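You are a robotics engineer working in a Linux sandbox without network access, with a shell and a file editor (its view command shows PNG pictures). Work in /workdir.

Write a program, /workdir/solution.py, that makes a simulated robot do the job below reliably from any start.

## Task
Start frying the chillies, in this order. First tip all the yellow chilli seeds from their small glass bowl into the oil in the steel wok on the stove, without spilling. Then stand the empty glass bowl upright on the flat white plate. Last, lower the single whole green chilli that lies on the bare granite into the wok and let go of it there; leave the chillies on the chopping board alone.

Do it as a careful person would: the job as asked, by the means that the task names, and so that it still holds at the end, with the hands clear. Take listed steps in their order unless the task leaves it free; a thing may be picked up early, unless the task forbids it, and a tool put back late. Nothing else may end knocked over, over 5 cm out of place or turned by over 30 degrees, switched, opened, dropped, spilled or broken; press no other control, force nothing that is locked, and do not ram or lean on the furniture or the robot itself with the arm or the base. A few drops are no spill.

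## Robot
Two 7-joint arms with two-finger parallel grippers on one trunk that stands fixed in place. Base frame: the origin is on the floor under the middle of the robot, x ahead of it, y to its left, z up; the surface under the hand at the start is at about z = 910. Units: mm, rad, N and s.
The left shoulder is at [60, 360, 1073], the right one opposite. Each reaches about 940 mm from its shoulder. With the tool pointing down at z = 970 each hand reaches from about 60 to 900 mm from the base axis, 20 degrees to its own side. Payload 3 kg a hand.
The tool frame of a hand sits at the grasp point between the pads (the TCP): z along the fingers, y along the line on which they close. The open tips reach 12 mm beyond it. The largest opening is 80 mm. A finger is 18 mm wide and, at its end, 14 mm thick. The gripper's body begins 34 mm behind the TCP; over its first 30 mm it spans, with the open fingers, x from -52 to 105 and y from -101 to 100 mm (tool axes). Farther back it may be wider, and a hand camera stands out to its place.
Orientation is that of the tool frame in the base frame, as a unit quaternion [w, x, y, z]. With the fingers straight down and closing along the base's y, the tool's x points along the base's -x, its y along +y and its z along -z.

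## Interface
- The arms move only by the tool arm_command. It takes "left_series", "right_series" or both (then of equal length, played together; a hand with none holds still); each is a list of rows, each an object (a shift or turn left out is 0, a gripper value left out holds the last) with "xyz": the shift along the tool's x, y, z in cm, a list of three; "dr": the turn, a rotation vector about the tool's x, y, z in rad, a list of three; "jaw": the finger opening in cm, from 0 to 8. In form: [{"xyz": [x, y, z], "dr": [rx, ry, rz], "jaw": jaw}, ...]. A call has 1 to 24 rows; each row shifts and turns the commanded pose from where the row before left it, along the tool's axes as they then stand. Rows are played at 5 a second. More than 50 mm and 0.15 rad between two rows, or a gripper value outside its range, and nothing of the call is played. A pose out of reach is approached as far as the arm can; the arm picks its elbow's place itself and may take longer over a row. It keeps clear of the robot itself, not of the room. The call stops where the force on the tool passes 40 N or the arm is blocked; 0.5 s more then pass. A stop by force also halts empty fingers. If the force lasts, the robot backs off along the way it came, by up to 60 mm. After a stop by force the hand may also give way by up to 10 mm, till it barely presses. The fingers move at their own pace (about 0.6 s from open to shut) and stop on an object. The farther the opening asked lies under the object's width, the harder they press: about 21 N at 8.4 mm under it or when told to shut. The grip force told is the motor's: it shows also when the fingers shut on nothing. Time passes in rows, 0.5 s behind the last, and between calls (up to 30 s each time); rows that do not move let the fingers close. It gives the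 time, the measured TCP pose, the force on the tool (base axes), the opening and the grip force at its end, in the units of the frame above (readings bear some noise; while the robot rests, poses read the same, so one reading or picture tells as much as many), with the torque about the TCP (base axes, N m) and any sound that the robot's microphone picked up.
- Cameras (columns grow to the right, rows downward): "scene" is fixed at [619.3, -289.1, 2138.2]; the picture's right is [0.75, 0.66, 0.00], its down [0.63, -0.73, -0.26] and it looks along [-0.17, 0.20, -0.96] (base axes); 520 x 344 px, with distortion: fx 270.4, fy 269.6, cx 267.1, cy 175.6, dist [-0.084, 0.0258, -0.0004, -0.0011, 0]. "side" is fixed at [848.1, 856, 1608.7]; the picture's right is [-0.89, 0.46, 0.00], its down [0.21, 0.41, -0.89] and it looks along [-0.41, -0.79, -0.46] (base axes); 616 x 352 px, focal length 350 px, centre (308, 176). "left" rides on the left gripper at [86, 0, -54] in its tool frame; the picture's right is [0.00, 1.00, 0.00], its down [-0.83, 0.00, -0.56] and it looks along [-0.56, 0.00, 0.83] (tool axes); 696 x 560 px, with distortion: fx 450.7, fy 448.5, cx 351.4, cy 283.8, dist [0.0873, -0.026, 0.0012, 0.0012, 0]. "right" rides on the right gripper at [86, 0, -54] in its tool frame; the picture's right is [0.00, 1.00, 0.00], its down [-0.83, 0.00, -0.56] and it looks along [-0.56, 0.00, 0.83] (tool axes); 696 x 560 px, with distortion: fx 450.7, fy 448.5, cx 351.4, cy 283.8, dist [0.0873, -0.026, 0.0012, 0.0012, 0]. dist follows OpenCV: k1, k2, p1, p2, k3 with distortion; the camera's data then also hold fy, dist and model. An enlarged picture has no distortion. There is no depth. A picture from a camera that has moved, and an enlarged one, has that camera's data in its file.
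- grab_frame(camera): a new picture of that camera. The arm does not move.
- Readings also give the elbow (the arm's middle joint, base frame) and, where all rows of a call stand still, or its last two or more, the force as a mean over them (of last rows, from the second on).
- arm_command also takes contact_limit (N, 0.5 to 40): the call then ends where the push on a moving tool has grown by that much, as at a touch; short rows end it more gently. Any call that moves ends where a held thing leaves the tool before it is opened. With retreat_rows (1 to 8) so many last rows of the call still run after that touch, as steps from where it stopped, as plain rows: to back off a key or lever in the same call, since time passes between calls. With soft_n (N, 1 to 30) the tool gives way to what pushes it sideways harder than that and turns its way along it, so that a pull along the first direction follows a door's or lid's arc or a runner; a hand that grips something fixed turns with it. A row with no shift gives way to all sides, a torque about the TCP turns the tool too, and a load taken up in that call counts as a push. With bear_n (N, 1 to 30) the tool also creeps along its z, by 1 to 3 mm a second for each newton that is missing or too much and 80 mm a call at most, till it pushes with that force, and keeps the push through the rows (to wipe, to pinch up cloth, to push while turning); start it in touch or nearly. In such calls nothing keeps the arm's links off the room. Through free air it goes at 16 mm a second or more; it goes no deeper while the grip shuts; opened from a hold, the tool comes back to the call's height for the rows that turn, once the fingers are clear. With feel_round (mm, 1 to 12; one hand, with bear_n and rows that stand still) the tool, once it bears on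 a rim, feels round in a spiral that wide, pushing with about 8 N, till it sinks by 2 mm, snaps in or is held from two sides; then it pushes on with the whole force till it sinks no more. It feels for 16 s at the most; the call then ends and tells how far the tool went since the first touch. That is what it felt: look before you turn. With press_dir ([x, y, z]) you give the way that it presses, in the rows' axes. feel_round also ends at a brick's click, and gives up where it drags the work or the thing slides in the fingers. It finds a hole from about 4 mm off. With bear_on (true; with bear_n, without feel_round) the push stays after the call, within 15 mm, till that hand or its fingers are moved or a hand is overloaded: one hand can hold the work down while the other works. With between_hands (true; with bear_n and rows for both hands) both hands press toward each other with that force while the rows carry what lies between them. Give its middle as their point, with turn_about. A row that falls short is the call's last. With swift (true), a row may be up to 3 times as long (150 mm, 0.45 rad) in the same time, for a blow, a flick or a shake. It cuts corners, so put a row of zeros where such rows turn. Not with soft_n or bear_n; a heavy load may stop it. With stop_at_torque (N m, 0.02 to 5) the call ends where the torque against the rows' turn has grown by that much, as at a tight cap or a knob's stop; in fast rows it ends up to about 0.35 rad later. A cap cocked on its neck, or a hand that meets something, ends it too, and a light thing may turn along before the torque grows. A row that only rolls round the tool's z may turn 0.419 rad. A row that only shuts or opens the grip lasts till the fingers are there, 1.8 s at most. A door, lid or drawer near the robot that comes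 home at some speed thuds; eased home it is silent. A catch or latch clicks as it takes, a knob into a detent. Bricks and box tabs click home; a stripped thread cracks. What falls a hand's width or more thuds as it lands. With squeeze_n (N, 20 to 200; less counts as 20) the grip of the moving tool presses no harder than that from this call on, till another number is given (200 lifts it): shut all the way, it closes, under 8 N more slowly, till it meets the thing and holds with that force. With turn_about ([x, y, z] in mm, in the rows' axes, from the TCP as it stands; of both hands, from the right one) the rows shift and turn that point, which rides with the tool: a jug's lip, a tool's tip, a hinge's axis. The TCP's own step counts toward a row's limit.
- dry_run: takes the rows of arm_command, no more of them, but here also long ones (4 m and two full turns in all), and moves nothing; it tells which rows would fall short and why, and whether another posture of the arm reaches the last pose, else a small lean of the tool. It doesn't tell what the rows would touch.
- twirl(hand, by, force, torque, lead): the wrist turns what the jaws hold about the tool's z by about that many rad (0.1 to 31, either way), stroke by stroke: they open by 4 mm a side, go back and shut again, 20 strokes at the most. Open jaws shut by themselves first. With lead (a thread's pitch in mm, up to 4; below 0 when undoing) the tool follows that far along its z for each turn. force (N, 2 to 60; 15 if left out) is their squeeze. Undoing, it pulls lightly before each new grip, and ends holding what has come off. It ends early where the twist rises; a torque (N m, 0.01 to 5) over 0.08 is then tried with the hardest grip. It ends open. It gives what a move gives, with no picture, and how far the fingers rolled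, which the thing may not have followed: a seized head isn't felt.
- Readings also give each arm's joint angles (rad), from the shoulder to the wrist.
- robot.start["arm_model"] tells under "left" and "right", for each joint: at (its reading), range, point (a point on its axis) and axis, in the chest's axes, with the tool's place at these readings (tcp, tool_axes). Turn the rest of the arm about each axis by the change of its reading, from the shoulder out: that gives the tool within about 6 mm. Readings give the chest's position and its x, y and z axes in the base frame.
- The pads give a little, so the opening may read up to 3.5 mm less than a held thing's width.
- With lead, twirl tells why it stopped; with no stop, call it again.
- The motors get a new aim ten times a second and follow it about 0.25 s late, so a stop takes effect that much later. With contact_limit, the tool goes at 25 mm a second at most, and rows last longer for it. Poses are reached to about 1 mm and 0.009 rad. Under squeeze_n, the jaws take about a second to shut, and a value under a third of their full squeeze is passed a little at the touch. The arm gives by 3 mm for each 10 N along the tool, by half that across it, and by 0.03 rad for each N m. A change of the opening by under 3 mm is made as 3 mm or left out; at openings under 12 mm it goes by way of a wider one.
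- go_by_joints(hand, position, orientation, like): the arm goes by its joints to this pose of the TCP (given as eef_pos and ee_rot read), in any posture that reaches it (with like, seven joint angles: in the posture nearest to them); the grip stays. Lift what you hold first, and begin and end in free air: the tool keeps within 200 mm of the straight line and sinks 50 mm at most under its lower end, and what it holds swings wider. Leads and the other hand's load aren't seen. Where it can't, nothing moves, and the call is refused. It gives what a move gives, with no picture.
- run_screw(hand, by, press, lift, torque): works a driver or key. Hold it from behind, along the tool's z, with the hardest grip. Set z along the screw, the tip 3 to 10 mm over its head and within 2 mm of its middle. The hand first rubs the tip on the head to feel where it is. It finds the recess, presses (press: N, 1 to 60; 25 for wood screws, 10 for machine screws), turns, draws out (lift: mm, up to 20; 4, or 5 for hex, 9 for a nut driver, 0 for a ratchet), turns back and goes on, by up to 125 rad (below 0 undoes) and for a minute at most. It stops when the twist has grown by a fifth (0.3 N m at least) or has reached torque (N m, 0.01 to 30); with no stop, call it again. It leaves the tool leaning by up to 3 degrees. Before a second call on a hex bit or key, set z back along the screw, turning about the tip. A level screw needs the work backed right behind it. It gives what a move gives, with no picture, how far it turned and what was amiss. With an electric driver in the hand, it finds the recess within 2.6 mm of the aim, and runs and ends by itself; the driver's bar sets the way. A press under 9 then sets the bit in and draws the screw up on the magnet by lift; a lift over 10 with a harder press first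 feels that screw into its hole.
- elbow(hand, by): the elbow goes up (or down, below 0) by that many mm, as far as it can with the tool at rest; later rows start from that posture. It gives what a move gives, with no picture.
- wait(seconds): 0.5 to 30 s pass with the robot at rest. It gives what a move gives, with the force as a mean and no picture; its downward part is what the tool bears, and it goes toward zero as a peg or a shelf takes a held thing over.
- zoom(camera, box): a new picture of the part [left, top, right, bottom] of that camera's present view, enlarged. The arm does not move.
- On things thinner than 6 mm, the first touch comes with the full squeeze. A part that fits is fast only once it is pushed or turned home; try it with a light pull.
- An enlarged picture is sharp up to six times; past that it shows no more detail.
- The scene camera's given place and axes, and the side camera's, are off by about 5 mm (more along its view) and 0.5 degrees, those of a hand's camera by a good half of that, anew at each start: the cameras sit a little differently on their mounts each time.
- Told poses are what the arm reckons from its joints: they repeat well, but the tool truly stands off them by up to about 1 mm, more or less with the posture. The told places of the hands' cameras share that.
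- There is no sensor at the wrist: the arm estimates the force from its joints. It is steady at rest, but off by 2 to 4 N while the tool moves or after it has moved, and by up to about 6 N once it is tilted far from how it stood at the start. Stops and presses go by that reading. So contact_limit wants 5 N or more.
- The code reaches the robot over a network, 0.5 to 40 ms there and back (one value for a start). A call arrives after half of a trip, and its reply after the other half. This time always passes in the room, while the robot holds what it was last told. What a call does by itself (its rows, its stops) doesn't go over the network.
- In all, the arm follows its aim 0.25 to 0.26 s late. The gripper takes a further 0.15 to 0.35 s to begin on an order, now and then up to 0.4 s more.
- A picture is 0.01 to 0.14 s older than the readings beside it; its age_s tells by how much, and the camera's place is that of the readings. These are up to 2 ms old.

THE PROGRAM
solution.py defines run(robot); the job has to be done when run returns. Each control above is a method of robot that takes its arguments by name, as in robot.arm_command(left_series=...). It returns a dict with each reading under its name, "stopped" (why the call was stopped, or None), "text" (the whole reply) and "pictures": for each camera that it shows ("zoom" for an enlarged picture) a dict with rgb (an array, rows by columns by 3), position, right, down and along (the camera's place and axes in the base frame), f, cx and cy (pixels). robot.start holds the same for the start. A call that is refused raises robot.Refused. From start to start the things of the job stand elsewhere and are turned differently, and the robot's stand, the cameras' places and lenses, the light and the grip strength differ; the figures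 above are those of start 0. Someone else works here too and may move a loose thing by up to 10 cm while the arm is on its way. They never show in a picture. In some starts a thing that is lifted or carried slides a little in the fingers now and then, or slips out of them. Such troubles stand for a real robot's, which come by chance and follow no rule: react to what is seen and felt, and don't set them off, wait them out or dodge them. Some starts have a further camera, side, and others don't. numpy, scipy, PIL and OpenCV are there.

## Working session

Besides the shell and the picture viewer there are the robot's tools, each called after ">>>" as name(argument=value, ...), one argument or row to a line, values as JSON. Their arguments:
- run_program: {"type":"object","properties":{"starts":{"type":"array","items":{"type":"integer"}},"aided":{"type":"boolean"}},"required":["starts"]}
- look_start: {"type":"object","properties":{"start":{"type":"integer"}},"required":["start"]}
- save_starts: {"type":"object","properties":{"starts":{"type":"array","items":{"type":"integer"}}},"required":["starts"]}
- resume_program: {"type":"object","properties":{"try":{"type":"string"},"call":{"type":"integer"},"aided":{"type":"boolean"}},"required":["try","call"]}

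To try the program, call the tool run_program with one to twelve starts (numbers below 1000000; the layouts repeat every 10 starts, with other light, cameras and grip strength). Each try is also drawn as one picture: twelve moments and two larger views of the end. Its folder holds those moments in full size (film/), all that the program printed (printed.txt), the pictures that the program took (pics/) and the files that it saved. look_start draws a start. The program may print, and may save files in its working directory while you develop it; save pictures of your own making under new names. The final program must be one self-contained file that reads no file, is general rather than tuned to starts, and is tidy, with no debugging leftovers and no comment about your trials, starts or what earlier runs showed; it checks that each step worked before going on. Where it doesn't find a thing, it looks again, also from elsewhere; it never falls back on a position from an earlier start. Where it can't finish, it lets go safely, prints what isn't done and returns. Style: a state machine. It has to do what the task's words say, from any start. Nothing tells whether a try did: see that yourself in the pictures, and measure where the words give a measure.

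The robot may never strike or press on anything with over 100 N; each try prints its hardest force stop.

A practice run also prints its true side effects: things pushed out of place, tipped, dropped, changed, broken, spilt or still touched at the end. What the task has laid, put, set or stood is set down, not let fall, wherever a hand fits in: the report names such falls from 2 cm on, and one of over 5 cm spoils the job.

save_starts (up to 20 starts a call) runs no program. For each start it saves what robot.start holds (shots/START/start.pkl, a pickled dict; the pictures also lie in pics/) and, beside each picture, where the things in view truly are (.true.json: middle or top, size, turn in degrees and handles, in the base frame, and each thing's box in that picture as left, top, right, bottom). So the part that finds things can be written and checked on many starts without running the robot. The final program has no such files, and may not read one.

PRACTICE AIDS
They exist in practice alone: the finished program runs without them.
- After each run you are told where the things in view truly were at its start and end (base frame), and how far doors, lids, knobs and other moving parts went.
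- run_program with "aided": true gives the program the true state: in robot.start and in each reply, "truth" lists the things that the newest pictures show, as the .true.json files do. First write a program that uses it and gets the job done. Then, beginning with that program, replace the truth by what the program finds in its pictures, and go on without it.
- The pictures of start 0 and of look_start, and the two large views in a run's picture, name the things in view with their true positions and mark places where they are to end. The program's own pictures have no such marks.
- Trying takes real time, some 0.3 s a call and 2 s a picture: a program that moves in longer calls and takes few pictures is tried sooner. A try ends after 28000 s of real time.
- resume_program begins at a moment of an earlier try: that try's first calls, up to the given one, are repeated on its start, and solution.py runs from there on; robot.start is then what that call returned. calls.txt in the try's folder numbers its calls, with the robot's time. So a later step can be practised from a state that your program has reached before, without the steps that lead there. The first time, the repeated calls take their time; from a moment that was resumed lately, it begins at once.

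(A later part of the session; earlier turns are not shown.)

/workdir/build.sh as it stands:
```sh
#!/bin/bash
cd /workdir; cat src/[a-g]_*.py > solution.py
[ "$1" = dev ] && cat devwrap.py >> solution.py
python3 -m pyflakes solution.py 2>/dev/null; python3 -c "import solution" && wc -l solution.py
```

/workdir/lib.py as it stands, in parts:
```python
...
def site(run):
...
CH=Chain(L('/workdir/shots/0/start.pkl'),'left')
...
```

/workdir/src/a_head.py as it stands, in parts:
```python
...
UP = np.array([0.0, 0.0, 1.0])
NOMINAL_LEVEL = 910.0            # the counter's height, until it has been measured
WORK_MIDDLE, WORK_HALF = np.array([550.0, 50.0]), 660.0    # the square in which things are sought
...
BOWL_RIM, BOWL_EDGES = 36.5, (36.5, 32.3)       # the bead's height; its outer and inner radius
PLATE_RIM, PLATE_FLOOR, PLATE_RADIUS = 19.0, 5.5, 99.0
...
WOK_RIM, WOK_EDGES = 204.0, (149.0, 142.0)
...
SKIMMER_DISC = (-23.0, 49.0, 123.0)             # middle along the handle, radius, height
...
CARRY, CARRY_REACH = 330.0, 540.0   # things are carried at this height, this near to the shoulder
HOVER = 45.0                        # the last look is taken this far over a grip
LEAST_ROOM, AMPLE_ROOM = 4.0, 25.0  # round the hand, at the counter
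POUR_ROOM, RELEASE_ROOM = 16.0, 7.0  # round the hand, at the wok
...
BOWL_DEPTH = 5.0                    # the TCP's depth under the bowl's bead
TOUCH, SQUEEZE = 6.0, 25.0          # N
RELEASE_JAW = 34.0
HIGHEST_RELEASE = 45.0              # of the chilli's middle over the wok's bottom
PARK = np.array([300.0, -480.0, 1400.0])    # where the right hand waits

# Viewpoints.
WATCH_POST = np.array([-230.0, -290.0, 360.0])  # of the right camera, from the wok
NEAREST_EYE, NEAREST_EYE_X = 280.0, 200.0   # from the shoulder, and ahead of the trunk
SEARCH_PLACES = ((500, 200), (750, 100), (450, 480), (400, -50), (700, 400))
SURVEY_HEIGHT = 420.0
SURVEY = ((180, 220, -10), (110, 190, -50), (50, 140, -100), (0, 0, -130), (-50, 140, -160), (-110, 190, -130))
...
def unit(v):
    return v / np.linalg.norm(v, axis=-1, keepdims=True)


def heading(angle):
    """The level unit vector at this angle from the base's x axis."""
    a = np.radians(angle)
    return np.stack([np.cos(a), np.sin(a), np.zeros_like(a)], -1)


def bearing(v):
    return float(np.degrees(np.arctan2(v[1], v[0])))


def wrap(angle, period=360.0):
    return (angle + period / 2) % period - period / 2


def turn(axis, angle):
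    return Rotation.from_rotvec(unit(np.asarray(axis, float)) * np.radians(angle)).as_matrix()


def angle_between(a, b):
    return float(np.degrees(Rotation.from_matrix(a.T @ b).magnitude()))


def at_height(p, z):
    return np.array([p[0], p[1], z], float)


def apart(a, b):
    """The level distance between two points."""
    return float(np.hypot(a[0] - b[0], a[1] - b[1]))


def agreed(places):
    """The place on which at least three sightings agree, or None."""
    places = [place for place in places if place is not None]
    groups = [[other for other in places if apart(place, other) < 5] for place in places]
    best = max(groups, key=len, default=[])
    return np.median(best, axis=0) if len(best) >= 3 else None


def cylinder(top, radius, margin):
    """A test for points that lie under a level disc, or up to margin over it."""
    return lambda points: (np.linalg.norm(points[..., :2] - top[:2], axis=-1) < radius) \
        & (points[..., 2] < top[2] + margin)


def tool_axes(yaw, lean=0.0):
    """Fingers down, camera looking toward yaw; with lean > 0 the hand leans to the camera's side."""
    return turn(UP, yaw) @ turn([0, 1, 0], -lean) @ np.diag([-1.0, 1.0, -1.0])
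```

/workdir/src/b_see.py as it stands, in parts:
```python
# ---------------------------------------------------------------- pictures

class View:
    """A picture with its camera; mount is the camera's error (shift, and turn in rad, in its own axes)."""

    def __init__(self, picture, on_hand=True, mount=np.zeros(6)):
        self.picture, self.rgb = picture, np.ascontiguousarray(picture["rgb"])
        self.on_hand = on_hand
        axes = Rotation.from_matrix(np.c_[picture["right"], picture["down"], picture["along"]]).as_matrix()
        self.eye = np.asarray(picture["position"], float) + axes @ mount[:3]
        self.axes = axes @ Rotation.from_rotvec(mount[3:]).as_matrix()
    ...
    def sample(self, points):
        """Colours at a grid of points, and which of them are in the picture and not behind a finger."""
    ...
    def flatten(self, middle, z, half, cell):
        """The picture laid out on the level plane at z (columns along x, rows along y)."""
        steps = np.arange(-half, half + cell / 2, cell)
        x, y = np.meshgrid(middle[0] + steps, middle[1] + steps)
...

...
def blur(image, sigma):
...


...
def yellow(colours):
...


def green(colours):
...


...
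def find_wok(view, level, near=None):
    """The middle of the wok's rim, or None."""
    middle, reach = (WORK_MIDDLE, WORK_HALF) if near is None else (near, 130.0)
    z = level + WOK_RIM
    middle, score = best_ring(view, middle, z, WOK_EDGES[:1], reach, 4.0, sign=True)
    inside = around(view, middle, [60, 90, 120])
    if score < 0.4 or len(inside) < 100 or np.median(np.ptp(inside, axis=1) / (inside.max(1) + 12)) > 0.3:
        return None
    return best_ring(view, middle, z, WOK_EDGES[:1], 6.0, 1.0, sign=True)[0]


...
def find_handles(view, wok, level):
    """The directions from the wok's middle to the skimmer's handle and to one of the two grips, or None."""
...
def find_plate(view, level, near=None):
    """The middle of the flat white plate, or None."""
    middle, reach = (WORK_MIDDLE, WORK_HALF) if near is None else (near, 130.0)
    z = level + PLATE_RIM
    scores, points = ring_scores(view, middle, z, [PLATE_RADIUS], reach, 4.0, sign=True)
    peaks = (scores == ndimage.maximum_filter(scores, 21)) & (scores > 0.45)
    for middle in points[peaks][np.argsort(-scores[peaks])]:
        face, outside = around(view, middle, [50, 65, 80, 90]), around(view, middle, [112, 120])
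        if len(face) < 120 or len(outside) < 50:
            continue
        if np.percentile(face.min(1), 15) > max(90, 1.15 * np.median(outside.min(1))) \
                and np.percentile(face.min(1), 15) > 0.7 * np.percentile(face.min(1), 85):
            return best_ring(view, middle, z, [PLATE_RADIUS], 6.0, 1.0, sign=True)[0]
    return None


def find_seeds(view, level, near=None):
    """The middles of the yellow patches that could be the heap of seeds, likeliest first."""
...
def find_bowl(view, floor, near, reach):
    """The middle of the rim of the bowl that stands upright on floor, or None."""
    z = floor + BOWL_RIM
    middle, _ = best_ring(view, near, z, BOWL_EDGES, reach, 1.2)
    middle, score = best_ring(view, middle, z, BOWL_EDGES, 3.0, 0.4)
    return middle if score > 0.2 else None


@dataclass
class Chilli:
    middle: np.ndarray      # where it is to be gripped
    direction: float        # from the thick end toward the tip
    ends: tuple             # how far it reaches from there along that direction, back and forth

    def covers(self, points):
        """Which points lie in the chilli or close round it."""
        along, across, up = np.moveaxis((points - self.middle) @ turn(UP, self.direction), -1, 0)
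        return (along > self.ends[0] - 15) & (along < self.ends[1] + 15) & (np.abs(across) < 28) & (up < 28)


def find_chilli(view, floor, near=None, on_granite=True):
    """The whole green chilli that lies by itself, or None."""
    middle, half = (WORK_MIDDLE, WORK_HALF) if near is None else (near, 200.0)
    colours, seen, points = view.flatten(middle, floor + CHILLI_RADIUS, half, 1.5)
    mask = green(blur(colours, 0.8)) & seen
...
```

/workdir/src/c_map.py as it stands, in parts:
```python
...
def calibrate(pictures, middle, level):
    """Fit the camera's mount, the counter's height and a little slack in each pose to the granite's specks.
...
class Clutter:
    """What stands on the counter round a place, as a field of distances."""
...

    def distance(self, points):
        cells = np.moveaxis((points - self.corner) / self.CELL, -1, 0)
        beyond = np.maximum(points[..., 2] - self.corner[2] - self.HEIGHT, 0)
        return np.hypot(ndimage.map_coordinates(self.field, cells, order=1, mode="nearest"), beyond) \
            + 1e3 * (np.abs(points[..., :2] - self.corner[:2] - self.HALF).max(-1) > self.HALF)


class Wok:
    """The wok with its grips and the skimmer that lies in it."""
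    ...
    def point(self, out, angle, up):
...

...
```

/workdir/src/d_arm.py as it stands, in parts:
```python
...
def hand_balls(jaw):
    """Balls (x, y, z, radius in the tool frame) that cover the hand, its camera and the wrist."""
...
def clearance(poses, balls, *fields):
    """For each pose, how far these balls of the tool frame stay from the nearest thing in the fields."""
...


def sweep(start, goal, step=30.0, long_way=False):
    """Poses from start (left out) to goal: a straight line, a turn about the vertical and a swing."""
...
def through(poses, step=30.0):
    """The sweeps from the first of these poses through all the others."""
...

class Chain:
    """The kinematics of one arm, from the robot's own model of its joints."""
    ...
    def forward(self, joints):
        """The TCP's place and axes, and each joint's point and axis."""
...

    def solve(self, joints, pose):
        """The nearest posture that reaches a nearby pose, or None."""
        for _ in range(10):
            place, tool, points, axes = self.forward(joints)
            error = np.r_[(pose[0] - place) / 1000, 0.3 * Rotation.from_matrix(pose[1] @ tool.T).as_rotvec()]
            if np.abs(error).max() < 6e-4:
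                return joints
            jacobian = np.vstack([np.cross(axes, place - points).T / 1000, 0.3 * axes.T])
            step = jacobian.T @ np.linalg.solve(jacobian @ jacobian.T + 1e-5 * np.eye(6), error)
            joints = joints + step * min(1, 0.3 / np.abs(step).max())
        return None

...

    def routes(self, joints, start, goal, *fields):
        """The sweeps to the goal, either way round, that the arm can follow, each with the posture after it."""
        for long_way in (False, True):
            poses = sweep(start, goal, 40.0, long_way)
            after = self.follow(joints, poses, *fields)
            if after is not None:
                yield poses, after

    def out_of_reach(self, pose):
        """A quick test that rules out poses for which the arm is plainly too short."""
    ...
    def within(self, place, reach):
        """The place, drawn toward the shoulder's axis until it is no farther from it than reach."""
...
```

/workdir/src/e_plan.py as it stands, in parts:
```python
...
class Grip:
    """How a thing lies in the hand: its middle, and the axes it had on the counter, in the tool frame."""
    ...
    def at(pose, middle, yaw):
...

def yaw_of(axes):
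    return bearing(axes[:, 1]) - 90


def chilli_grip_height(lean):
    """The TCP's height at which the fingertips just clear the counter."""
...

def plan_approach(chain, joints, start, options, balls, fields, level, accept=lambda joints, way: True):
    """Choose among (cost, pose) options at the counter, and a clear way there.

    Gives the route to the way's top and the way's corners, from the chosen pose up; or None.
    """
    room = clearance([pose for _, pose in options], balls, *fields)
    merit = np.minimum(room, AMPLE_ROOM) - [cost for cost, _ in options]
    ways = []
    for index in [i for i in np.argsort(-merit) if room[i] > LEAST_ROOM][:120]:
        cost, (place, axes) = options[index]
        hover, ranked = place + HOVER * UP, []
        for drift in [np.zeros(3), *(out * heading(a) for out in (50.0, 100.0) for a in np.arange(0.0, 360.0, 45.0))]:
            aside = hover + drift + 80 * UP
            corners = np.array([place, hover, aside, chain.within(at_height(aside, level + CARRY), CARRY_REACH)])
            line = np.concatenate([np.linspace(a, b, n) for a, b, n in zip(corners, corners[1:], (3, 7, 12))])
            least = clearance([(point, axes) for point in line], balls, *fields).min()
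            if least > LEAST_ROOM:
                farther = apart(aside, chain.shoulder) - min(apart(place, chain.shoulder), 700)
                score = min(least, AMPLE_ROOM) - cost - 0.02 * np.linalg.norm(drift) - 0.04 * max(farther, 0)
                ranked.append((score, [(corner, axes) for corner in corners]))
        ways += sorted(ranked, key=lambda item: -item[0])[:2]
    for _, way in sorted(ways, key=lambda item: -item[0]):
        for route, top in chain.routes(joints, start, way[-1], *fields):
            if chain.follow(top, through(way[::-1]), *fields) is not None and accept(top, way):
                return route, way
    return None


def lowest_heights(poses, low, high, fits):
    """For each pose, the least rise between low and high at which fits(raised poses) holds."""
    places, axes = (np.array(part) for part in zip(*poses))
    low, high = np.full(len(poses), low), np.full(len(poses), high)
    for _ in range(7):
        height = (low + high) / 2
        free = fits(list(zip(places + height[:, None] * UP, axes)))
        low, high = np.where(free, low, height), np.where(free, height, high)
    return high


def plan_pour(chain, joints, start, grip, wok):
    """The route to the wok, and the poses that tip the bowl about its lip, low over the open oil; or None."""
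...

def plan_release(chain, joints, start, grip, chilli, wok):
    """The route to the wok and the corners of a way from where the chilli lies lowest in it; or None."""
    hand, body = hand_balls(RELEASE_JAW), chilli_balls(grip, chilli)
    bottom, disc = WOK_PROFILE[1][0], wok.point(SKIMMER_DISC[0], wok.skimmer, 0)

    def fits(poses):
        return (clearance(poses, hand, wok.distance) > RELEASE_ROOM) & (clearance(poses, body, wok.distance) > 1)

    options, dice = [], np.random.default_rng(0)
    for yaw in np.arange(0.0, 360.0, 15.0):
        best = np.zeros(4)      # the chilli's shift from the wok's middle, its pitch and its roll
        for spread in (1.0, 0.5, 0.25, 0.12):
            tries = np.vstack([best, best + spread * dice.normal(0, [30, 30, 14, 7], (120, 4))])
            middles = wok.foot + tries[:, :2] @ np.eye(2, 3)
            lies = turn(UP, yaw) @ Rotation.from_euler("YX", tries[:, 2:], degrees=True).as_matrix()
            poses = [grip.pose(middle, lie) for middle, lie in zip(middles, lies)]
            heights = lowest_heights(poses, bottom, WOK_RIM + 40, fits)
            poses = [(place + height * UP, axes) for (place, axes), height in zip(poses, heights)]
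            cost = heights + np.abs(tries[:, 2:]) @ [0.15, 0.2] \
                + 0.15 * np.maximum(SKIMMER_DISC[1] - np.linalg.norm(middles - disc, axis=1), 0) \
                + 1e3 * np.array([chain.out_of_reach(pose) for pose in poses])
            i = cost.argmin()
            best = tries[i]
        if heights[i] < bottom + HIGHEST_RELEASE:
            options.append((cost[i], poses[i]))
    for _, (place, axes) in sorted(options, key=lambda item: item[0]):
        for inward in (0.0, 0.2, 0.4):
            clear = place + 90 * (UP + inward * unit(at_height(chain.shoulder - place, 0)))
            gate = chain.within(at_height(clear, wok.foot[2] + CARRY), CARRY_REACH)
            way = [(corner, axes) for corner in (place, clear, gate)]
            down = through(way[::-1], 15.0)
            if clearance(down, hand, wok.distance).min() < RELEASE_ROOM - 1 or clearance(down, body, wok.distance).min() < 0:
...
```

View /workdir/v/a.png

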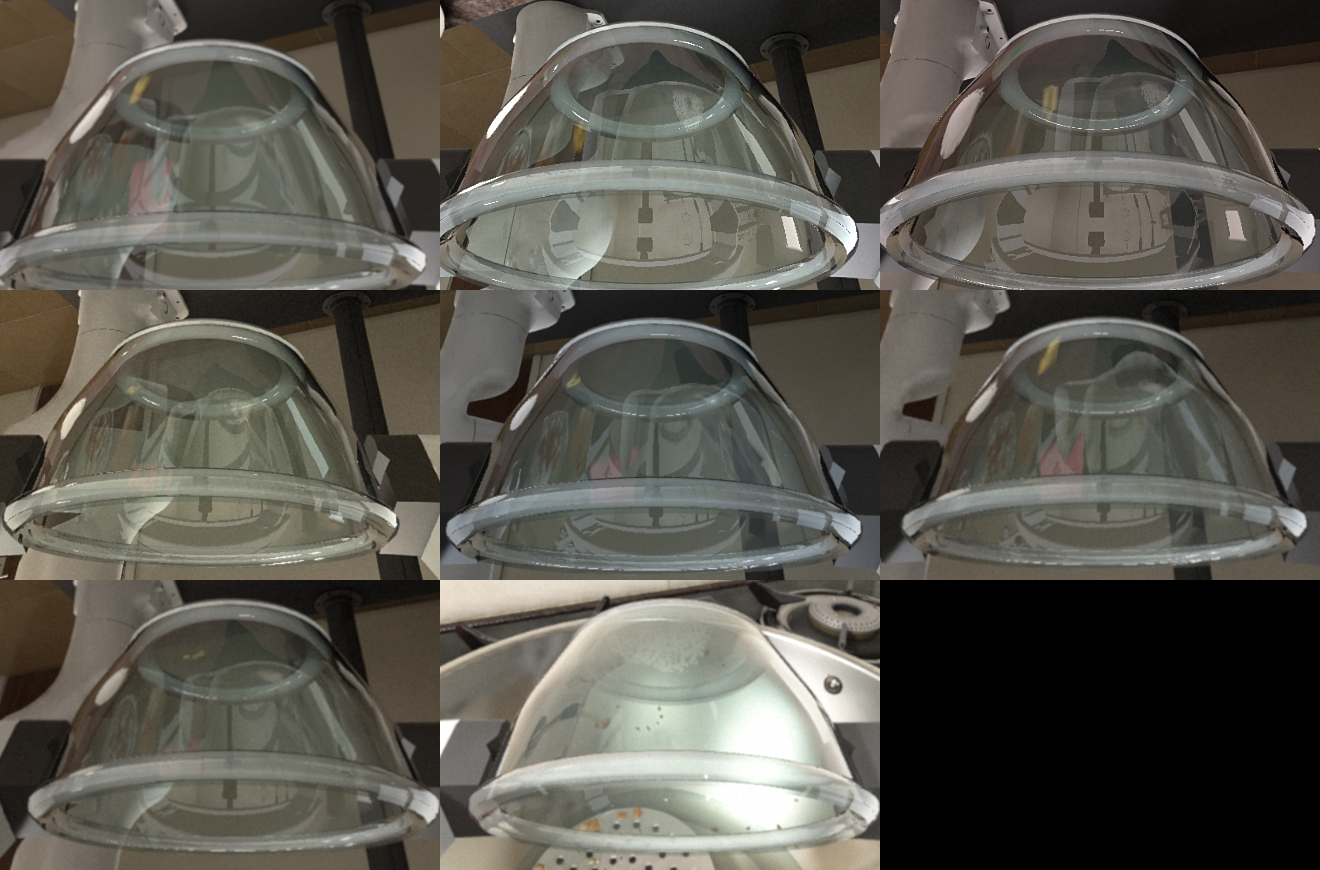

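```bash
cd /workdir && python3 - <<'E'
p='/workdir/src/d_arm.py'; s=open(p).read()
a=s.index('    def solve(self'); b=s.index('    def routes(self')
s=s[:a]+'''    def jacobian(self, joints):
        """The TCP's pose, and how the joints shift it (in m) and turn it (weighted)."""
        place, tool, points, axes = self.forward(joints)
        return place, tool, np.vstack([np.cross(axes, place - points).T / 1000, 0.3 * axes.T])

    def solve(self, joints, pose):
        """The nearest posture that reaches a nearby pose, or None."""
        for _ in range(10):
            place, tool, jacobian = self.jacobian(joints)
            error = np.r_[(pose[0] - place) / 1000, 0.3 * Rotation.from_matrix(pose[1] @ tool.T).as_rotvec()]
            if np.abs(error).max() < 6e-4:
                return joints
            step = jacobian.T @ np.linalg.solve(jacobian @ jacobian.T + 1e-5 * np.eye(6), error)
            joints = joints + step * min(1, 0.3 / np.abs(step).max())
        return None

    def postures(self, pose):
        """Postures for a pose, with the elbow up or swung to either side, each with a cost for its strain."""
        joints = np.array(EASY_POSTURE)
        place, _, _, axes = self.forward(joints)
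        joints[0] += axes[0, 2] * np.radians(wrap(bearing(pose[0] - self.shoulder) - bearing(place - self.shoulder)))
        _, tool, _, axes = self.forward(joints)
        joints[6] += np.sign(axes[6, 2]) * np.radians(wrap(yaw_of(pose[1]) - yaw_of(tool)))
        for step in sweep(self.forward(joints)[:2], pose, 60.0):
            joints = self.solve(joints, step)
            if joints is None:
                return
        middle = (self.low + self.high) / 2
        for side, swings in ((1, (0, 1, 2, 3)), (-1, (1, 2, 3))):
            swung, drift = joints, side * np.linalg.svd(self.jacobian(joints)[2])[2][-1]
            for swing in swings:
                free = np.linalg.svd(self.jacobian(swung)[2])[2][-1]
                drift = free * np.sign(free @ drift)
                swung = self.solve(swung + 0.45 * drift * (swing > 0), pose)
                if swung is None:
                    break
                posture = middle + wrap(swung - middle, 2 * np.pi)
                if np.all(posture > self.soft_low) and np.all(posture < self.soft_high):
                    margins = np.minimum(posture - self.low, self.high - posture)
                    yield 1.5 * swing + 40 * np.maximum(0.35 - margins, 0).sum(), posture

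    def forearm_room(self, joints, *fields):
        """How far the forearm, and the wrist with the housing on its side, stay from the things in the fields."""
        _, _, points, axes = self.forward(joints)
        elbow, wrist = points[3], points[4]
        centres = wrist + np.outer([0, 0, 0.3, 0.6], elbow - wrist) - np.outer([0, 80, 30, 30], axes[5])
        return min([(field(centres) - [60, 52, 75, 75]).min() for field in fields], default=np.inf)

    def follow(self, joints, poses, *fields):
        """The posture after following the poses, or None if a joint nears its end or the forearm a thing."""
        low, high = np.minimum(self.soft_low, joints - 0.02), np.maximum(self.soft_high, joints + 0.02)
        for pose in poses:
            solved = self.solve(joints, pose)
            if solved is None or np.any(solved < low) or np.any(solved > high) \\
                    or np.abs(solved - joints).max() > 0.5 or self.forearm_room(solved, *fields) < LEAST_ROOM:
                return None
            joints = solved
        return joints

'''+s[b:]
open(p,'w').write(s)

p='/workdir/src/e_plan.py'; s=open(p).read()
s=s.replace('''def yaw_of(axes):
    return bearing(axes[:, 1]) - 90


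''','''@dataclass
class Way:
    """A way down: its corners from the top, and the posture in which the arm is to begin it."""
    corners: list
    posture: np.ndarray
    merit: float


''')
a=s.index('def plan_approach'); b=s.index('def lowest_heights')
s=s[:a]+'''def best_ways(chain, candidates, fields, accept):
    """The best few of these (merit, room, corners) that the arm can follow, each in its best posture."""
    ways = []
    for merit, room, corners in sorted(candidates, key=lambda item: -item[0]):
        to_beat = ways[2].merit if len(ways) > 2 else -np.inf
        if merit < to_beat:
            break
        if any(map(chain.out_of_reach, corners)):
            continue
        rated = [(merit - strain - max(0, room - chain.forearm_room(posture, *fields)), posture)
                 for strain, posture in chain.postures(corners[-1])]
        for total, posture in sorted(rated, key=lambda item: -item[0]):
            top = chain.follow(posture, through(corners[-1:] + corners[::-1]), *fields) if total > to_beat else None
            if top is not None and accept(Way(corners, top, total)):
                ways = sorted([*ways, Way(corners, top, total)], key=lambda way: -way.merit)
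                break
    return ways


def plan_approach(chain, options, balls, fields, level, accept=lambda way: True):
    """Clear ways down to one of these (cost, pose) at the counter; the last stretch is vertical."""
    drifts = [np.zeros(3), *(out * heading(angle) for out in (50.0, 100.0) for angle in np.arange(0.0, 360.0, 45.0))]
    candidates = []
    for (cost, (place, axes)), room in zip(options, clearance([pose for _, pose in options], balls, *fields)):
        if room < LEAST_ROOM or chain.out_of_reach((place, axes)):
            continue
        hover, rated = place + HOVER * UP, []
        for drift in drifts:
            aside = hover + drift + 80 * UP
            corners = [chain.within(at_height(aside, level + CARRY), CARRY_REACH), aside, hover, place]
            line = np.concatenate([np.linspace(a, b, n) for a, b, n in zip(corners, corners[1:], (14, 8, 4))])
            room = min(clearance([(point, axes) for point in line], balls, *fields).min(), AMPLE_ROOM)
            if room > LEAST_ROOM and not chain.out_of_reach((aside, axes)):
                farther = max(apart(aside, chain.shoulder) - 700, 0)
                merit = room - cost - 0.02 * np.linalg.norm(drift) - 0.05 * farther
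                rated.append((merit, room, [(corner, axes) for corner in corners]))
        candidates += sorted(rated, key=lambda item: -item[0])[:2]
    return best_ways(chain, candidates, fields, accept)


'''+s[b:]
s=s.replace('''def plan_release(chain, joints, start, grip, chilli, wok):
    """The route to the wok and the corners of a way from where the chilli lies lowest in it; or None."""''','''def plan_release(chain, grip, chilli, wok):
    """Clear ways into the wok that bring the held chilli as low as the hand fits."""''')
s=s.replace("    options, dice = [], np.random.default_rng(0)","    candidates, dice = [], np.random.default_rng(0)")
a=s.index('        if heights[i] < bottom + HIGHEST_RELEASE')
s=s[:a]+'''        place, axes = poses[i]
        for inward in (0.0, 0.2, 0.4) if heights[i] < bottom + HIGHEST_RELEASE else ():
            clear = place + 90 * (UP + inward * unit(at_height(chain.shoulder - place, 0)))
            gate = chain.within(at_height(clear, wok.foot[2] + CARRY), CARRY_REACH)
            corners = [(corner, axes) for corner in (gate, clear, place)]
            down = through(corners, 15.0)
            if clearance(down, hand, wok.distance).min() > RELEASE_ROOM - 1 and clearance(down, body, wok.distance).min() > 0:
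                candidates.append((-cost[i] - 3 * inward, AMPLE_ROOM, corners))
    return best_ways(chain, candidates, [wok.distance], lambda way: True)


'''
open(p,'w').write(s)

p='/workdir/src/a_head.py'; s=open(p).read()
s=s.replace('''# ---------------------------------------------------------------- pictures''','')
s=s.replace('''np.diag([-1.0, 1.0, -1.0])
''','''np.diag([-1.0, 1.0, -1.0])


def yaw_of(axes):
    return bearing(axes[:, 1]) - 90
''')
s=s.replace('''TOUCH, SQUEEZE = 6.0, 25.0          # N
RELEASE_JAW = 34.0
''','''TOUCH, BUMP, SQUEEZE = 6.0, 10.0, 25.0  # N
OPEN_JAW, CHILLI_JAW, RELEASE_JAW = 80.0, 50.0, 34.0
BOWL_WIDTHS, CHILLI_WIDTHS = (64.0, 76.0), (4.0, 24.0)  # the openings that a good grip reads
EASY_POSTURE = (0.0, 0.0, 0.0, 1.8, 0.0, 1.35, 0.0)     # rad
''')
open(p,'w').write(s)

p='/workdir/src/b_see.py'; s=open(p).read()
s=s.replace('''    """The middle of the flat white plate, or None."""''','''    """The middle of the flat white plate, or None. Near a known place, a part of the plate will do."""''')
s=s.replace('''    middle, reach = (WORK_MIDDLE, WORK_HALF) if near is None else (near, 130.0)
    z = level + PLATE_RIM''','''    middle, reach, least = (WORK_MIDDLE, WORK_HALF, 0.45) if near is None else (near, 130.0, 0.22)
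    z = level + PLATE_RIM''')
s=s.replace("& (scores > 0.45)","& (scores > least)").replace("if len(face) < 120 or len(outside) < 50:","if len(face) < 260 * least or len(outside) < 110 * least:")
s=s.replace("return middle if score > 0.2 else None","return middle if score > 0.3 else None")
s=s.replace('''(np.abs(across) < 28) & (up < 28)
''','''(np.abs(across) < 28) & (up < 28)

    def shows_in(self, view):
        line = self.middle + np.linspace(-25, 25, 26)[:, None] * heading(self.direction)
        colours, seen = view.sample(line + np.array([-4.0, 0.0, 4.0])[:, None, None] * heading(self.direction + 90))
        return (green(colours) & seen).mean() > 0.5
''')
s=s.replace('''@dataclass
class Chilli''','''def seeds_in_hand(view):
    """How many pixels of the part of a hand's picture that shows the held bowl are yellow."""
    rows, columns = view.rgb.shape[:2]
    return int(yellow(view.rgb[rows // 2:, columns // 5:-columns // 5].astype(np.float32)).sum())


def area_in_wok(view, wok, colour):
    """How much of the wok's bottom, in square mm, has this colour."""
    colours, seen, points = view.flatten(wok.foot, wok.foot[2] + SKIMMER_DISC[2], 100.0, 1.0)
    return int((colour(blur(colours, 0.8)) & seen & (np.linalg.norm((points - wok.foot)[..., :2], axis=-1) < 100)).sum())


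@dataclass
class Chilli''')
s="# ---------------------------------------------------------------- pictures\n\n"+s[s.index('class View'):]
open(p,'w').write(s)
E
tail -c 200 src/a_head.py | cat -A | tail -5
cat > src/f_move.py <<'E'
# ---------------------------------------------------------------- moving

class Trouble(Exception):
    """A step has not worked."""


def rows_between(poses):
    """The rows of arm_command that lead from the first of these poses through the others."""
    return [{"xyz": (axes.T @ (goal - place) / 10).tolist(),
             "dr": Rotation.from_matrix(axes.T @ goal_axes).as_rotvec().tolist()}
            for (place, axes), (goal, goal_axes) in zip(poses, poses[1:])]


class Arm:
    """One arm with its gripper and its camera."""

    def __init__(self, robot, hand):
        self.robot, self.hand = robot, hand
        self.chain, self.reading = Chain(robot.start, hand), robot.start
        camera, (place, axes) = View(robot.start["pictures"][hand]), self.pose
        self.camera = Grip(axes.T @ (camera.eye - place), axes.T @ camera.axes)
        self.mount = np.zeros(6)    # the camera's error, once it has been measured
        self.way_in = []            # the poses by which the hand has come down among things

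    @property
    def pose(self):
        rotation = Rotation.from_quat(np.roll(self.reading[f"{self.hand}_ee_rot"], -1))
        return np.array(self.reading[f"{self.hand}_eef_pos"], float), rotation.as_matrix()

    @property
    def joints(self):
        return np.array(self.reading[f"{self.hand}_joint angles"], float)

    @property
    def pressing(self):
        return self.reading[f"{self.hand}_gripper_force"] > 4

    def holds(self, widths):
        return self.pressing and widths[0] < self.reading[f"{self.hand}_gripper_width"] < widths[1]

    def send(self, rows, **options):
        self.reading = self.robot.arm_command(**{f"{self.hand}_series": rows}, **options)
        return self.reading["stopped"]

    def set_jaw(self, opening):
        self.send([{"jaw": opening / 10}], squeeze_n=SQUEEZE)

    def wait(self, seconds):
        self.reading = self.robot.wait(seconds=seconds)

    def play(self, poses, **options):
        """Pass through these poses, a row for each, as far as the arm gets. Gives why it was stopped, or None."""
        for first in range(0, len(poses), 22):
            joining = sweep(self.pose, poses[first], 45.0)
            if len(joining) > 3:
                break
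            stopped = self.send(rows_between([self.pose, *joining, *poses[first + 1:first + 22]]), **options)
            if stopped:
                return stopped
        return None

    def confirm(self, goal, stopped):
        place, axes = self.pose
        if stopped or np.linalg.norm(goal[0] - place) > 8 or angle_between(axes, goal[1]) > 5:
            raise Trouble(stopped or "the arm fell short")

    def move(self, poses, **options):
        """Pass through these poses, and make sure of the last."""
        self.confirm(poses[-1], self.play(poses, **options))

    def go(self, *corners, step=30.0, **options):
        self.move(through([self.pose, *corners], step), **options)

    def go_by_joints(self, pose, posture):
        self.reading = self.robot.go_by_joints(
            hand=self.hand, position=pose[0].tolist(), like=posture.tolist(),
            orientation=np.roll(Rotation.from_matrix(pose[1]).as_quat(), 1).tolist())
        self.confirm(pose, self.reading["stopped"])

    def go_over(self, ways):
        """Go to the top of the first of these ways that the robot itself finds within reach; gives its corners."""
        for way in ways:
            place, axes = self.pose
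            rise = self.chain.within(at_height(place, way.corners[0][0][2] + 70), CARRY_REACH)
            if place[2] < rise[2]:
                stopped = self.play(sweep(self.pose, (rise, axes), 40.0))
                if stopped:
                    raise Trouble(stopped)
            try:
                self.go_by_joints(way.corners[0], way.posture)
            except self.robot.Refused:
                continue
            reply = self.robot.dry_run(**{f"{self.hand}_series": rows_between([self.pose, *way.corners[1:]])})
            if not any("fall short" in key for key in reply):
                self.way_in = through(way.corners[:1] + way.corners, 15.0)
                return way.corners
        raise Trouble("there is no clear way down")

    def back_out(self):
        """Return the way the hand came."""
        if self.way_in:
            place, axes = self.pose
            nearest = np.argmin([np.linalg.norm(p - place) + 3 * angle_between(r, axes) for p, r in self.way_in])
            self.move(self.way_in[max(nearest - 1, 0)::-1])
            self.way_in = []

    def look(self):
        return View(self.robot.grab_frame(camera=self.hand)["pictures"][self.hand], mount=self.mount)

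    def look_from(self, eye, target, yaw, *fields):
        """A picture of the target from the eye, or from as near to it as the arm gets; None if it can't."""
        away = at_height(eye - self.chain.shoulder, 0)
        for back, twist in itertools.product((0, 40, 80, 140, 200, 280), (0, -25, 25, -60, 60)):
            there = eye - away + unit(away) * max(np.linalg.norm(away) - back, NEAREST_EYE)
            there[0] = max(there[0], NEAREST_EYE_X)
            along = unit(target - there)
            down = unit(np.cross(along, heading(yaw + twist + 90)))
            pose = self.camera.pose(there, np.c_[np.cross(down, along), down, along])
            if self.chain.out_of_reach(pose):
                continue
            for route, _ in self.chain.routes(self.joints, self.pose, pose, *fields):
                if fields and clearance(route, hand_balls(OPEN_JAW), *fields).min() < AMPLE_ROOM:
                    continue
                stopped = self.play(route)
                if stopped:
                    raise Trouble(stopped)
                return self.look()
        return None


E
cat > src/g_job.py <<'E'
# ---------------------------------------------------------------- the job

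class State(enum.Enum):
    FIND_WOK = enum.auto()
    FIND_PLATE = enum.auto()
    MEASURE_WOK = enum.auto()
    FIND_BOWL = enum.auto()
    TAKE_BOWL = enum.auto()
    POUR = enum.auto()
    STAND_BOWL = enum.auto()
    CHECK_BOWL = enum.auto()
    FIND_CHILLI = enum.auto()
    TAKE_CHILLI = enum.auto()
    LOWER_CHILLI = enum.auto()
    CHECK_CHILLI = enum.auto()
    RECOVER = enum.auto()
    GIVE_UP = enum.auto()
    DONE = enum.auto()


SEEDS, BOWL, CHILLI = "tip the seeds into the wok", "stand the bowl on the plate", "lower the chilli into the wok"


class Job:
    """The state machine: each state is the method of that name, and gives the next state."""

    def __init__(self, robot):
        self.robot = robot
        self.arm, self.watcher = Arm(robot, "left"), Arm(robot, "right")
        self.to_do = [SEEDS, BOWL, CHILLI]
        self.level = NOMINAL_LEVEL
        self.wok = self.wok_as_watched = None
        self.wok_measured = False
        self.plate = self.plate_clutter = None
        self.bowl = self.chilli = self.clutter = None
        self.last_seen = None               # where the thing to be taken next was last known to be
        self.grip = self.taken_by = None    # how the held thing lies in the hand, and the way down to its old place

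    def run(self):
        state, visits = State.FIND_WOK, collections.Counter()
        while state is not State.DONE:
            visits[state] += 1
            if visits[state] > (MOST_RECOVERIES if state is State.RECOVER else MOST_VISITS):
                state = State.GIVE_UP
            try:
                state = getattr(self, state.name.lower())()
            except (Trouble, self.robot.Refused) as trouble:
                print(f"{state.name}: {trouble}")
                state = State.DONE if state is State.GIVE_UP else State.RECOVER
        print("Not done: " + "; ".join(self.to_do) + "." if self.to_do else "All done.")

    def next_state(self):
        """The state that goes on from what is known, held and done."""
        if self.wok is None:
            return State.FIND_WOK
        if BOWL not in self.to_do:
            return State.FIND_CHILLI if self.grip is None else State.LOWER_CHILLI
        if self.plate_clutter is None:
            return State.FIND_PLATE
        if not self.wok_measured:
            return State.MEASURE_WOK
        if self.grip is None:
            return State.FIND_BOWL
        return State.POUR if SEEDS in self.to_do else State.STAND_BOWL

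    # ------------------------------------------------------------ looking

    def fixed_views(self):
        for camera in ("scene", "side"):
            if camera in self.robot.start["pictures"]:
                yield View(self.robot.grab_frame(camera=camera)["pictures"][camera], on_hand=False)

    def views_over(self, *places):
        for place in places:
            target = at_height(place, self.level)
            out = bearing(target - self.arm.chain.shoulder)
            view = self.arm.look_from(target - 120 * heading(out) + 480 * UP, target, out - 10, self.wok.distance)
            if view is not None:
                yield view

    def search_views(self, last_seen):
        """Pictures in which to seek a thing, from one place after another for as long as more are wanted."""
        if last_seen is not None:
            yield from self.views_over(last_seen)
        yield from self.fixed_views()
        yield from self.views_over(*SEARCH_PLACES)

    def survey(self, place):
        """Pictures of a place from all round, with the camera and the counter's height fitted to them."""
        target = at_height(place, self.level)
        out = bearing(target - self.arm.chain.shoulder)
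        views = [self.arm.look_from(target + radius * heading(out + angle) + SURVEY_HEIGHT * UP, target, out + yaw,
                                    self.wok.distance) for angle, radius, yaw in SURVEY]
        pictures = [view.picture for view in views if view is not None]
        fit = calibrate(pictures, target, self.level) if len(pictures) >= 4 else None
        if fit is None:
            return []
        views, self.arm.mount, self.level = fit
        return views

    def map_round(self, views, middle, own):
        """What stands round a thing, leaving out the thing itself and the wok, whose shape is known."""
        return Clutter(views, middle, self.level, lambda points: own(points) | self.wok.covers(points))

    def wok_has_moved(self):
        """Compare the right camera's picture of the wok with its first one, and follow a shift."""
        view = self.watcher.look()
        seen = find_wok(view, self.level, self.wok_as_watched)
        if seen is None:
            self.wok, self.wok_measured = None, self.grip is not None
            raise Trouble("the wok is not where it was")
        if apart(seen, self.wok_as_watched) < 5:
            return False
        handles = find_handles(view, seen, self.level) or (self.wok.skimmer, self.wok.grips)
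        self.wok, self.wok_as_watched = Wok(self.wok.foot + seen - self.wok_as_watched, self.level, *handles), seen
        return True

    def wok_view(self):
        middle = self.wok.point(0, 0, WOK_RIM)
        out = bearing(middle - self.arm.chain.shoulder)
        return self.arm.look_from(middle - 150 * heading(out) + 330 * UP, middle, out - 150, self.wok.distance)

    # ------------------------------------------------------------ handling

    @property
    def widths(self):
        return BOWL_WIDTHS if BOWL in self.to_do else CHILLI_WIDTHS

    def check_hold(self):
        if not self.arm.holds(self.widths):
            raise Trouble("the fingers do not hold the thing")

    def come_down(self, ways):
        """Follow one of these ways to its last corner but one, feeling for things in the way; gives its corners."""
        corners = self.arm.go_over(ways)
        self.arm.go(*corners[1:-1], contact_limit=BUMP)
        return corners

    def take(self, corners, shift, middle, yaw):
        """From the hover, corrected by shift, grip the thing and lift it."""
        arm = self.arm
        corners = corners[:-2] + [(place + at_height(shift, 0), axes) for place, axes in corners[-2:]]
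        arm.way_in = through(corners[:1] + corners, 15.0)
        arm.go(*corners[-2:], contact_limit=TOUCH)
        arm.set_jaw(0)
        self.check_hold()
        self.grip, self.taken_by = Grip.at(arm.pose, middle, yaw), corners
        arm.back_out()
        self.check_hold()

    def set_down(self, pose, deeper, highest, opening):
        """Lower the held thing till it touches, at most deeper under the pose, and let go if it is low enough."""
        arm = self.arm
        arm.play(sweep(arm.pose, (pose[0] - deeper * UP, pose[1]), 8.0), contact_limit=TOUCH)
        self.check_hold()
        if arm.pose[0][2] > pose[0][2] + highest:
            raise Trouble("the hand was held up on its way down")
        arm.set_jaw(opening)
        self.grip, self.last_seen = None, arm.pose[0]
        arm.back_out()

    # ------------------------------------------------------------ states

    def find_wok(self):
        watcher = self.watcher
        watcher.go((PARK, tool_axes(20)), step=40.0)
        for view in itertools.chain(self.fixed_views(), [watcher.look()]):
            guess = find_wok(view, self.level)
            for eye in () if guess is None else WOK_EYES:
                close = watcher.look_from(guess + eye, guess, bearing(-np.array(eye)))
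                middle = None if close is None else find_wok(close, self.level, guess)
                handles = None if middle is None else find_handles(close, middle, self.level)
                post = None if handles is None else watcher.look_from(middle + WATCH_POST, middle, bearing(-WATCH_POST))
                self.wok_as_watched = None if post is None else find_wok(post, self.level, middle)
                if self.wok_as_watched is not None:
                    self.wok = Wok(middle, self.level, *handles)
                    return self.next_state()
        raise Trouble("the wok is not to be seen")

    def find_plate(self):
        for view in self.search_views(self.plate):
            guess = find_plate(view, self.level)
            views = [] if guess is None else self.survey(guess)
            middle = agreed([find_plate(view, self.level, guess) for view in views])
            if middle is not None:
                self.plate = middle
                self.plate_clutter = self.map_round(views, middle, cylinder(middle, PLATE_RADIUS + 15, 14))
                return self.next_state()
        raise Trouble("the plate is not to be seen")

    def measure_wok(self):
        """Place the wok more exactly with the left camera, now that its error is known."""
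        view = self.wok_view()
        middle = None if view is None else find_wok(view, self.level, self.wok.foot)
        if middle is None or apart(middle, self.wok.foot) > 15:
            middle = self.wok.foot
        self.wok, self.wok_measured = Wok(middle, self.level, self.wok.skimmer, self.wok.grips), True
        return self.next_state()

    def find_bowl(self):
        ruled_out = []
        for view in self.search_views(self.last_seen):
            guesses = find_seeds(view, self.level)[:2] if SEEDS in self.to_do else []
            if self.last_seen is not None and view.on_hand:
                guesses.append(find_bowl(view, self.level, self.last_seen, 200.0))
            for guess in guesses:
                if guess is None or apart(guess, self.wok.foot) < 170 or any(apart(guess, p) < 25 for p in ruled_out):
                    continue
                views = self.survey(guess)
                floor = self.level + PLATE_FLOOR * (apart(guess, self.plate) < 70)
                self.bowl = agreed([find_bowl(view, floor, guess, 45.0) for view in views])
                if self.bowl is not None:
                    self.last_seen = self.bowl
                    self.clutter = self.map_round(views, self.bowl, cylinder(self.bowl, 52, 21))
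                    return State.TAKE_BOWL
                ruled_out.append(guess)
        raise Trouble("no upright bowl is to be seen")

    def take_bowl(self):
        arm, chain = self.arm, self.arm.chain

        def lets_pour(way):
            grip = Grip.at(way.corners[-1], self.bowl, yaw_of(way.corners[-1][1]))
            return SEEDS not in self.to_do or plan_pour(chain, way.posture, way.corners[0], grip, self.wok) is not None

        options = [(0.7 * abs(lean - 20), (self.bowl - BOWL_DEPTH * UP, tool_axes(yaw, lean)))
                   for yaw in np.arange(0.0, 360.0, 10.0) for lean in np.arange(0.0, 31.0, 5.0)]
        arm.set_jaw(OPEN_JAW)
        corners = self.come_down(plan_approach(chain, options, hand_balls(OPEN_JAW),
                                               [self.clutter.distance, self.wok.distance], self.level, lets_pour))
        seen = find_bowl(arm.look(), self.bowl[2] - BOWL_RIM, self.bowl, 20.0)
        if seen is None or apart(seen, self.bowl) > 6:
            raise Trouble("the bowl has moved")
        self.take(corners, seen - self.bowl, seen, yaw_of(corners[-1][1]))
        return self.next_state()

    def pour(self):
        arm = self.arm
        plan = plan_pour(arm.chain, arm.joints, arm.pose, self.grip, self.wok)
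        if plan is None:
            raise Trouble("there is no way to pour")
        route, poses = plan
        arm.go(*route, step=25.0)
        self.check_hold()
        if self.wok_has_moved():
            return State.POUR
        before = seeds_in_hand(arm.look())
        arm.way_in = poses
        arm.move(poses)
        arm.wait(1.5)
        arm.back_out()
        self.check_hold()
        if seeds_in_hand(arm.look()) > max(350, 0.04 * before):
            raise Trouble("there are still seeds in the bowl")
        print("seeds", area_in_wok(self.watcher.look(), self.wok, yellow))
        self.to_do.remove(SEEDS)
        return State.STAND_BOWL

    def stand_bowl(self):
        arm = self.arm
        rim = at_height(self.plate, self.level + PLATE_FLOOR + BOWL_RIM)
        options = [(0.0, self.grip.pose(rim, turn(UP, yaw))) for yaw in np.arange(0.0, 360.0, 15.0)]
        *_, aside, hover, stand = arm.go_over(plan_approach(
            arm.chain, options, hand_balls(OPEN_JAW), [self.plate_clutter.distance, self.wok.distance], self.level))
        arm.go(aside, contact_limit=BUMP)
        seen = find_plate(arm.look(), self.level, self.plate)
        if seen is None or apart(seen, self.plate) > 12:
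            self.plate_clutter = None
            raise Trouble("the plate has moved")
        arm.go(hover, contact_limit=BUMP)
        self.set_down(stand, 10.0, 16.0, OPEN_JAW)
        return State.CHECK_BOWL

    def check_bowl(self):
        for view in self.views_over(self.plate, self.plate + [60, 0, 0], self.plate + [0, -80, 0]):
            plate = find_plate(view, self.level, self.plate)
            if plate is not None and find_bowl(view, self.level + PLATE_FLOOR, plate, 45.0) is not None:
                self.to_do.remove(BOWL)
                self.last_seen = None
                return State.FIND_CHILLI
        self.plate_clutter = None
        raise Trouble("the bowl does not stand on the plate")

    def find_chilli(self):
        for view in self.search_views(self.last_seen):
            guess = find_chilli(view, self.level, on_granite=self.last_seen is None)
            if guess is None or apart(guess.middle, self.wok.foot) < 170:
                continue
            views = self.survey(guess.middle)
            found = [chilli for view in views if (chilli := find_chilli(view, self.level, guess.middle, False))]
            middle = agreed([chilli.middle for chilli in found])
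            if middle is not None:
                self.chilli = min(found, key=lambda chilli: apart(chilli.middle, middle))
                self.last_seen, self.clutter = middle, self.map_round(views, middle, self.chilli.covers)
                return State.TAKE_CHILLI
        raise Trouble("the chilli is not to be seen")

    def take_chilli(self):
        arm, chilli = self.arm, self.chilli
        options = [(0.3 * abs(lean + 12) + 0.4 * abs(skew),
                    (at_height(chilli.middle, self.level + chilli_grip_height(lean)),
                     tool_axes(chilli.direction + flip + skew, lean)))
                   for flip in (0, 180) for skew in (-15, 0, 15) for lean in (-25, -18, -12, -5, 0, 10, 18)]
        arm.set_jaw(CHILLI_JAW)
        corners = self.come_down(plan_approach(arm.chain, options, hand_balls(CHILLI_JAW),
                                               [self.clutter.distance, self.wok.distance], self.level))
        view = arm.look()
        seen = find_chilli(view, self.level, chilli.middle, False) or (chilli if chilli.shows_in(view) else None)
        if seen is None or apart(seen.middle, chilli.middle) > 10 or abs(wrap(seen.direction - chilli.direction, 180)) > 12:
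            raise Trouble("the chilli has moved")
        yaw = yaw_of(corners[-1][1])
        self.take(corners, seen.middle - chilli.middle, seen.middle, yaw + 180 * (abs(wrap(yaw - chilli.direction)) > 90))
        return State.LOWER_CHILLI

    def lower_chilli(self):
        arm = self.arm
        _, clear, low = arm.go_over(plan_release(arm.chain, self.grip, self.chilli, self.wok))
        self.check_hold()
        if self.wok_has_moved():
            arm.back_out()
            return State.LOWER_CHILLI
        arm.go(clear, contact_limit=BUMP)
        self.set_down(low, 0.0, 15.0, RELEASE_JAW)
        return State.CHECK_CHILLI

    def check_chilli(self):
        for look in (self.watcher.look, self.wok_view):
            view = look()
            if view is not None and area_in_wok(view, self.wok, green) > 250:
                self.to_do.remove(CHILLI)
                return State.DONE
        raise Trouble("the chilli is not in the wok")

    def recover(self):
        """Find out whether the thing is still held, free the fingers if it isn't, and get clear."""
        arm = self.arm
        arm.wait(1.0)
        if self.grip is not None and not arm.holds(self.widths):
            self.grip, self.last_seen = None, arm.pose[0]
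        if self.grip is None and arm.pressing:
            arm.set_jaw(OPEN_JAW if BOWL in self.to_do else RELEASE_JAW)
        arm.back_out()
        return self.next_state()

    def give_up(self):
        """Put what is held back where it was taken from."""
        arm = self.arm
        self.recover()
        if self.grip is not None:
            top, *middle, place = self.taken_by
            for route, _ in arm.chain.routes(arm.joints, arm.pose, top, self.wok.distance):
                arm.go(*route, step=25.0)
                arm.way_in = through([top, *self.taken_by], 15.0)
                arm.go(*middle, contact_limit=BUMP)
                self.set_down(place, 3.0, 20.0, OPEN_JAW if BOWL in self.to_do else CHILLI_JAW)
                break
        return State.DONE


def run(robot):
    Job(robot).run()
E
python3 - <<'E'
p='/workdir/src/a_head.py'; s=open(p).read()
s=s.replace('''# Viewpoints.
''','''MOST_VISITS, MOST_RECOVERIES = 5, 12   # to any one state, and in all

# Viewpoints.
WOK_EYES = ((-170, 0, 340), (-120, -120, 380))  # of the right camera, from the wok
''').replace("# where the right hand waits\n\n","# where the right hand waits\n")
s=s.rstrip('\n')+'\n\n\n'
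open(p,'w').write(s)
p='/workdir/src/c_map.py'; s=open(p).read()
s=s.replace('''    def distance(self, points):
        """How far these''','''    def covers(self, points):
        """Which points lie in the wok or close round it, over the stove."""
        local = points - self.foot
        return (np.hypot(local[..., 0], local[..., 1]) < 235) & (local[..., 2] > 100)

    def distance(self, points):
        """How far these''')
open(p,'w').write(s)
E
./build.sh dev; python3 - <<'E'
from lib import *
for n in (3,6,9,1,8,2):
    C,bowl,z,wok,q,pose=site(f'007_start{n}')
    def lets(way):
        return plan_pour(CH, way.posture, way.corners[0], Grip.at(way.corners[-1], bowl, yaw_of(way.corners[-1][1])), wok) is not None
    options = [(0.7 * abs(lean - 20), (bowl - BOWL_DEPTH * UP, tool_axes(yaw, lean))) for yaw in np.arange(0.0, 360.0, 10.0) for lean in np.arange(0.0, 31.0, 5.0)]
    t=time.time(); W=plan_approach(CH,options,hand_balls(80),[C.distance,wok.distance],z,lets); print(n,round(time.time()-t,1),len(W))
    for w in W[:2]:
        R=w.corners[0][1]; low=CH.follow(w.posture,through(w.corners))
        print('  ',round(w.merit,1),round(yaw_of(R)),round(np.degrees(np.arccos(-R[2,2]))),w.corners[1][0]-w.corners[2][0],w.posture,low,clearance(through(w.corners,8),hand_balls(80),C.distance,wok.distance).min().round(),round(CH.forearm_room(low,C.distance,wok.distance)))
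E
```

```text
$
def yaw_of(axes):$
    return bearing(axes[:, 1]) - 90$
$
$
1365 solution.py
3 0.6 3
   -2.1 -40 15 [-70.71  70.71  80.  ] [-0.09 -0.23  0.36  1.95  0.21  1.18 -0.49] [ 0.16  0.85  0.32  1.24 -0.21  0.84 -0.23] 5.0 15
   -3.4 -40 15 [-35.36  35.36  80.  ] [-0.06 -0.24  0.35  1.95  0.2   1.17 -0.46] [ 0.16  0.85  0.33  1.24 -0.21  0.84 -0.23] 5.0 15
6 0.9 5
   17.5 -90 25 [35.36 35.36 80.  ] [-0.48 -0.18  0.63  1.86  0.55  1.39 -1.51] [-0.22  0.58  0.66  1.82  0.11  0.7  -1.33] 27.0 27
   17.5 -90 25 [ 0. 50. 80.] [-0.49 -0.18  0.64  1.86  0.55  1.39 -1.51] [-0.21  0.58  0.65  1.82  0.12  0.7  -1.33] 28.0 27
9 0.7 4
   7.5 -90 30 [  0. 100.  80.] [-1.11 -0.33  1.06  1.84  0.81  1.54 -1.71] [-0.41  0.77  0.91  1.75 -0.14  0.69 -1.19] 21.0 37
   7.3 -90 30 [-70.71  70.71  80.  ] [-0.54 -0.21  0.68  1.89  0.67  1.39 -1.55] [-0.21  0.64  0.67  1.75  0.18  0.69 -1.38] 19.0 21
1 2.6 8
   1.7 30 10 [-35.36  35.36  80.  ] [-0.87 -0.37  1.11  1.82  0.21  1.37  0.73] [-2.1  -0.9   2.29  1.39  0.58  1.03  0.69] 14.0 -52
   1.6 20 15 [-35.36  35.36  80.  ] [-0.29 -0.24  0.66  1.91 -0.03  1.23  0.72] [ 0.01  0.75  0.58  1.47 -0.73  0.94  1.19] 9.0 14
8 0.8 3
   16.9 -90 30 [ 0. 50. 80.] [ 0.29 -0.17 -0.04  1.92  0.52  1.29 -1.44] [ 0.36  0.36  0.05  1.99  0.74  0.71 -1.72] 24.0 35
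   16.0 -90 30 [70.71 70.71 80.  ] [ 0.24 -0.15 -0.07  1.89  0.52  1.34 -1.5 ] [ 0.36  0.36  0.05  1.99  0.74  0.71 -1.72] 25.0 35
2 3.0 3
   25.0 0 20 [ 0.  0. 80.] [ 0.35 -0.26 -0.    2.03 -0.13  1.05  0.39] [ 0.35  0.34 -0.04  2.08 -0.24  0.4   0.52] 65.0 138
   25.0 10 20 [ 0.  0. 80.] [ 0.36 -0.25 -0.    2.01 -0.2   1.09  0.6 ] [ 0.36  0.35 -0.05  2.06 -0.34  0.45  0.78] 67.0 137
```

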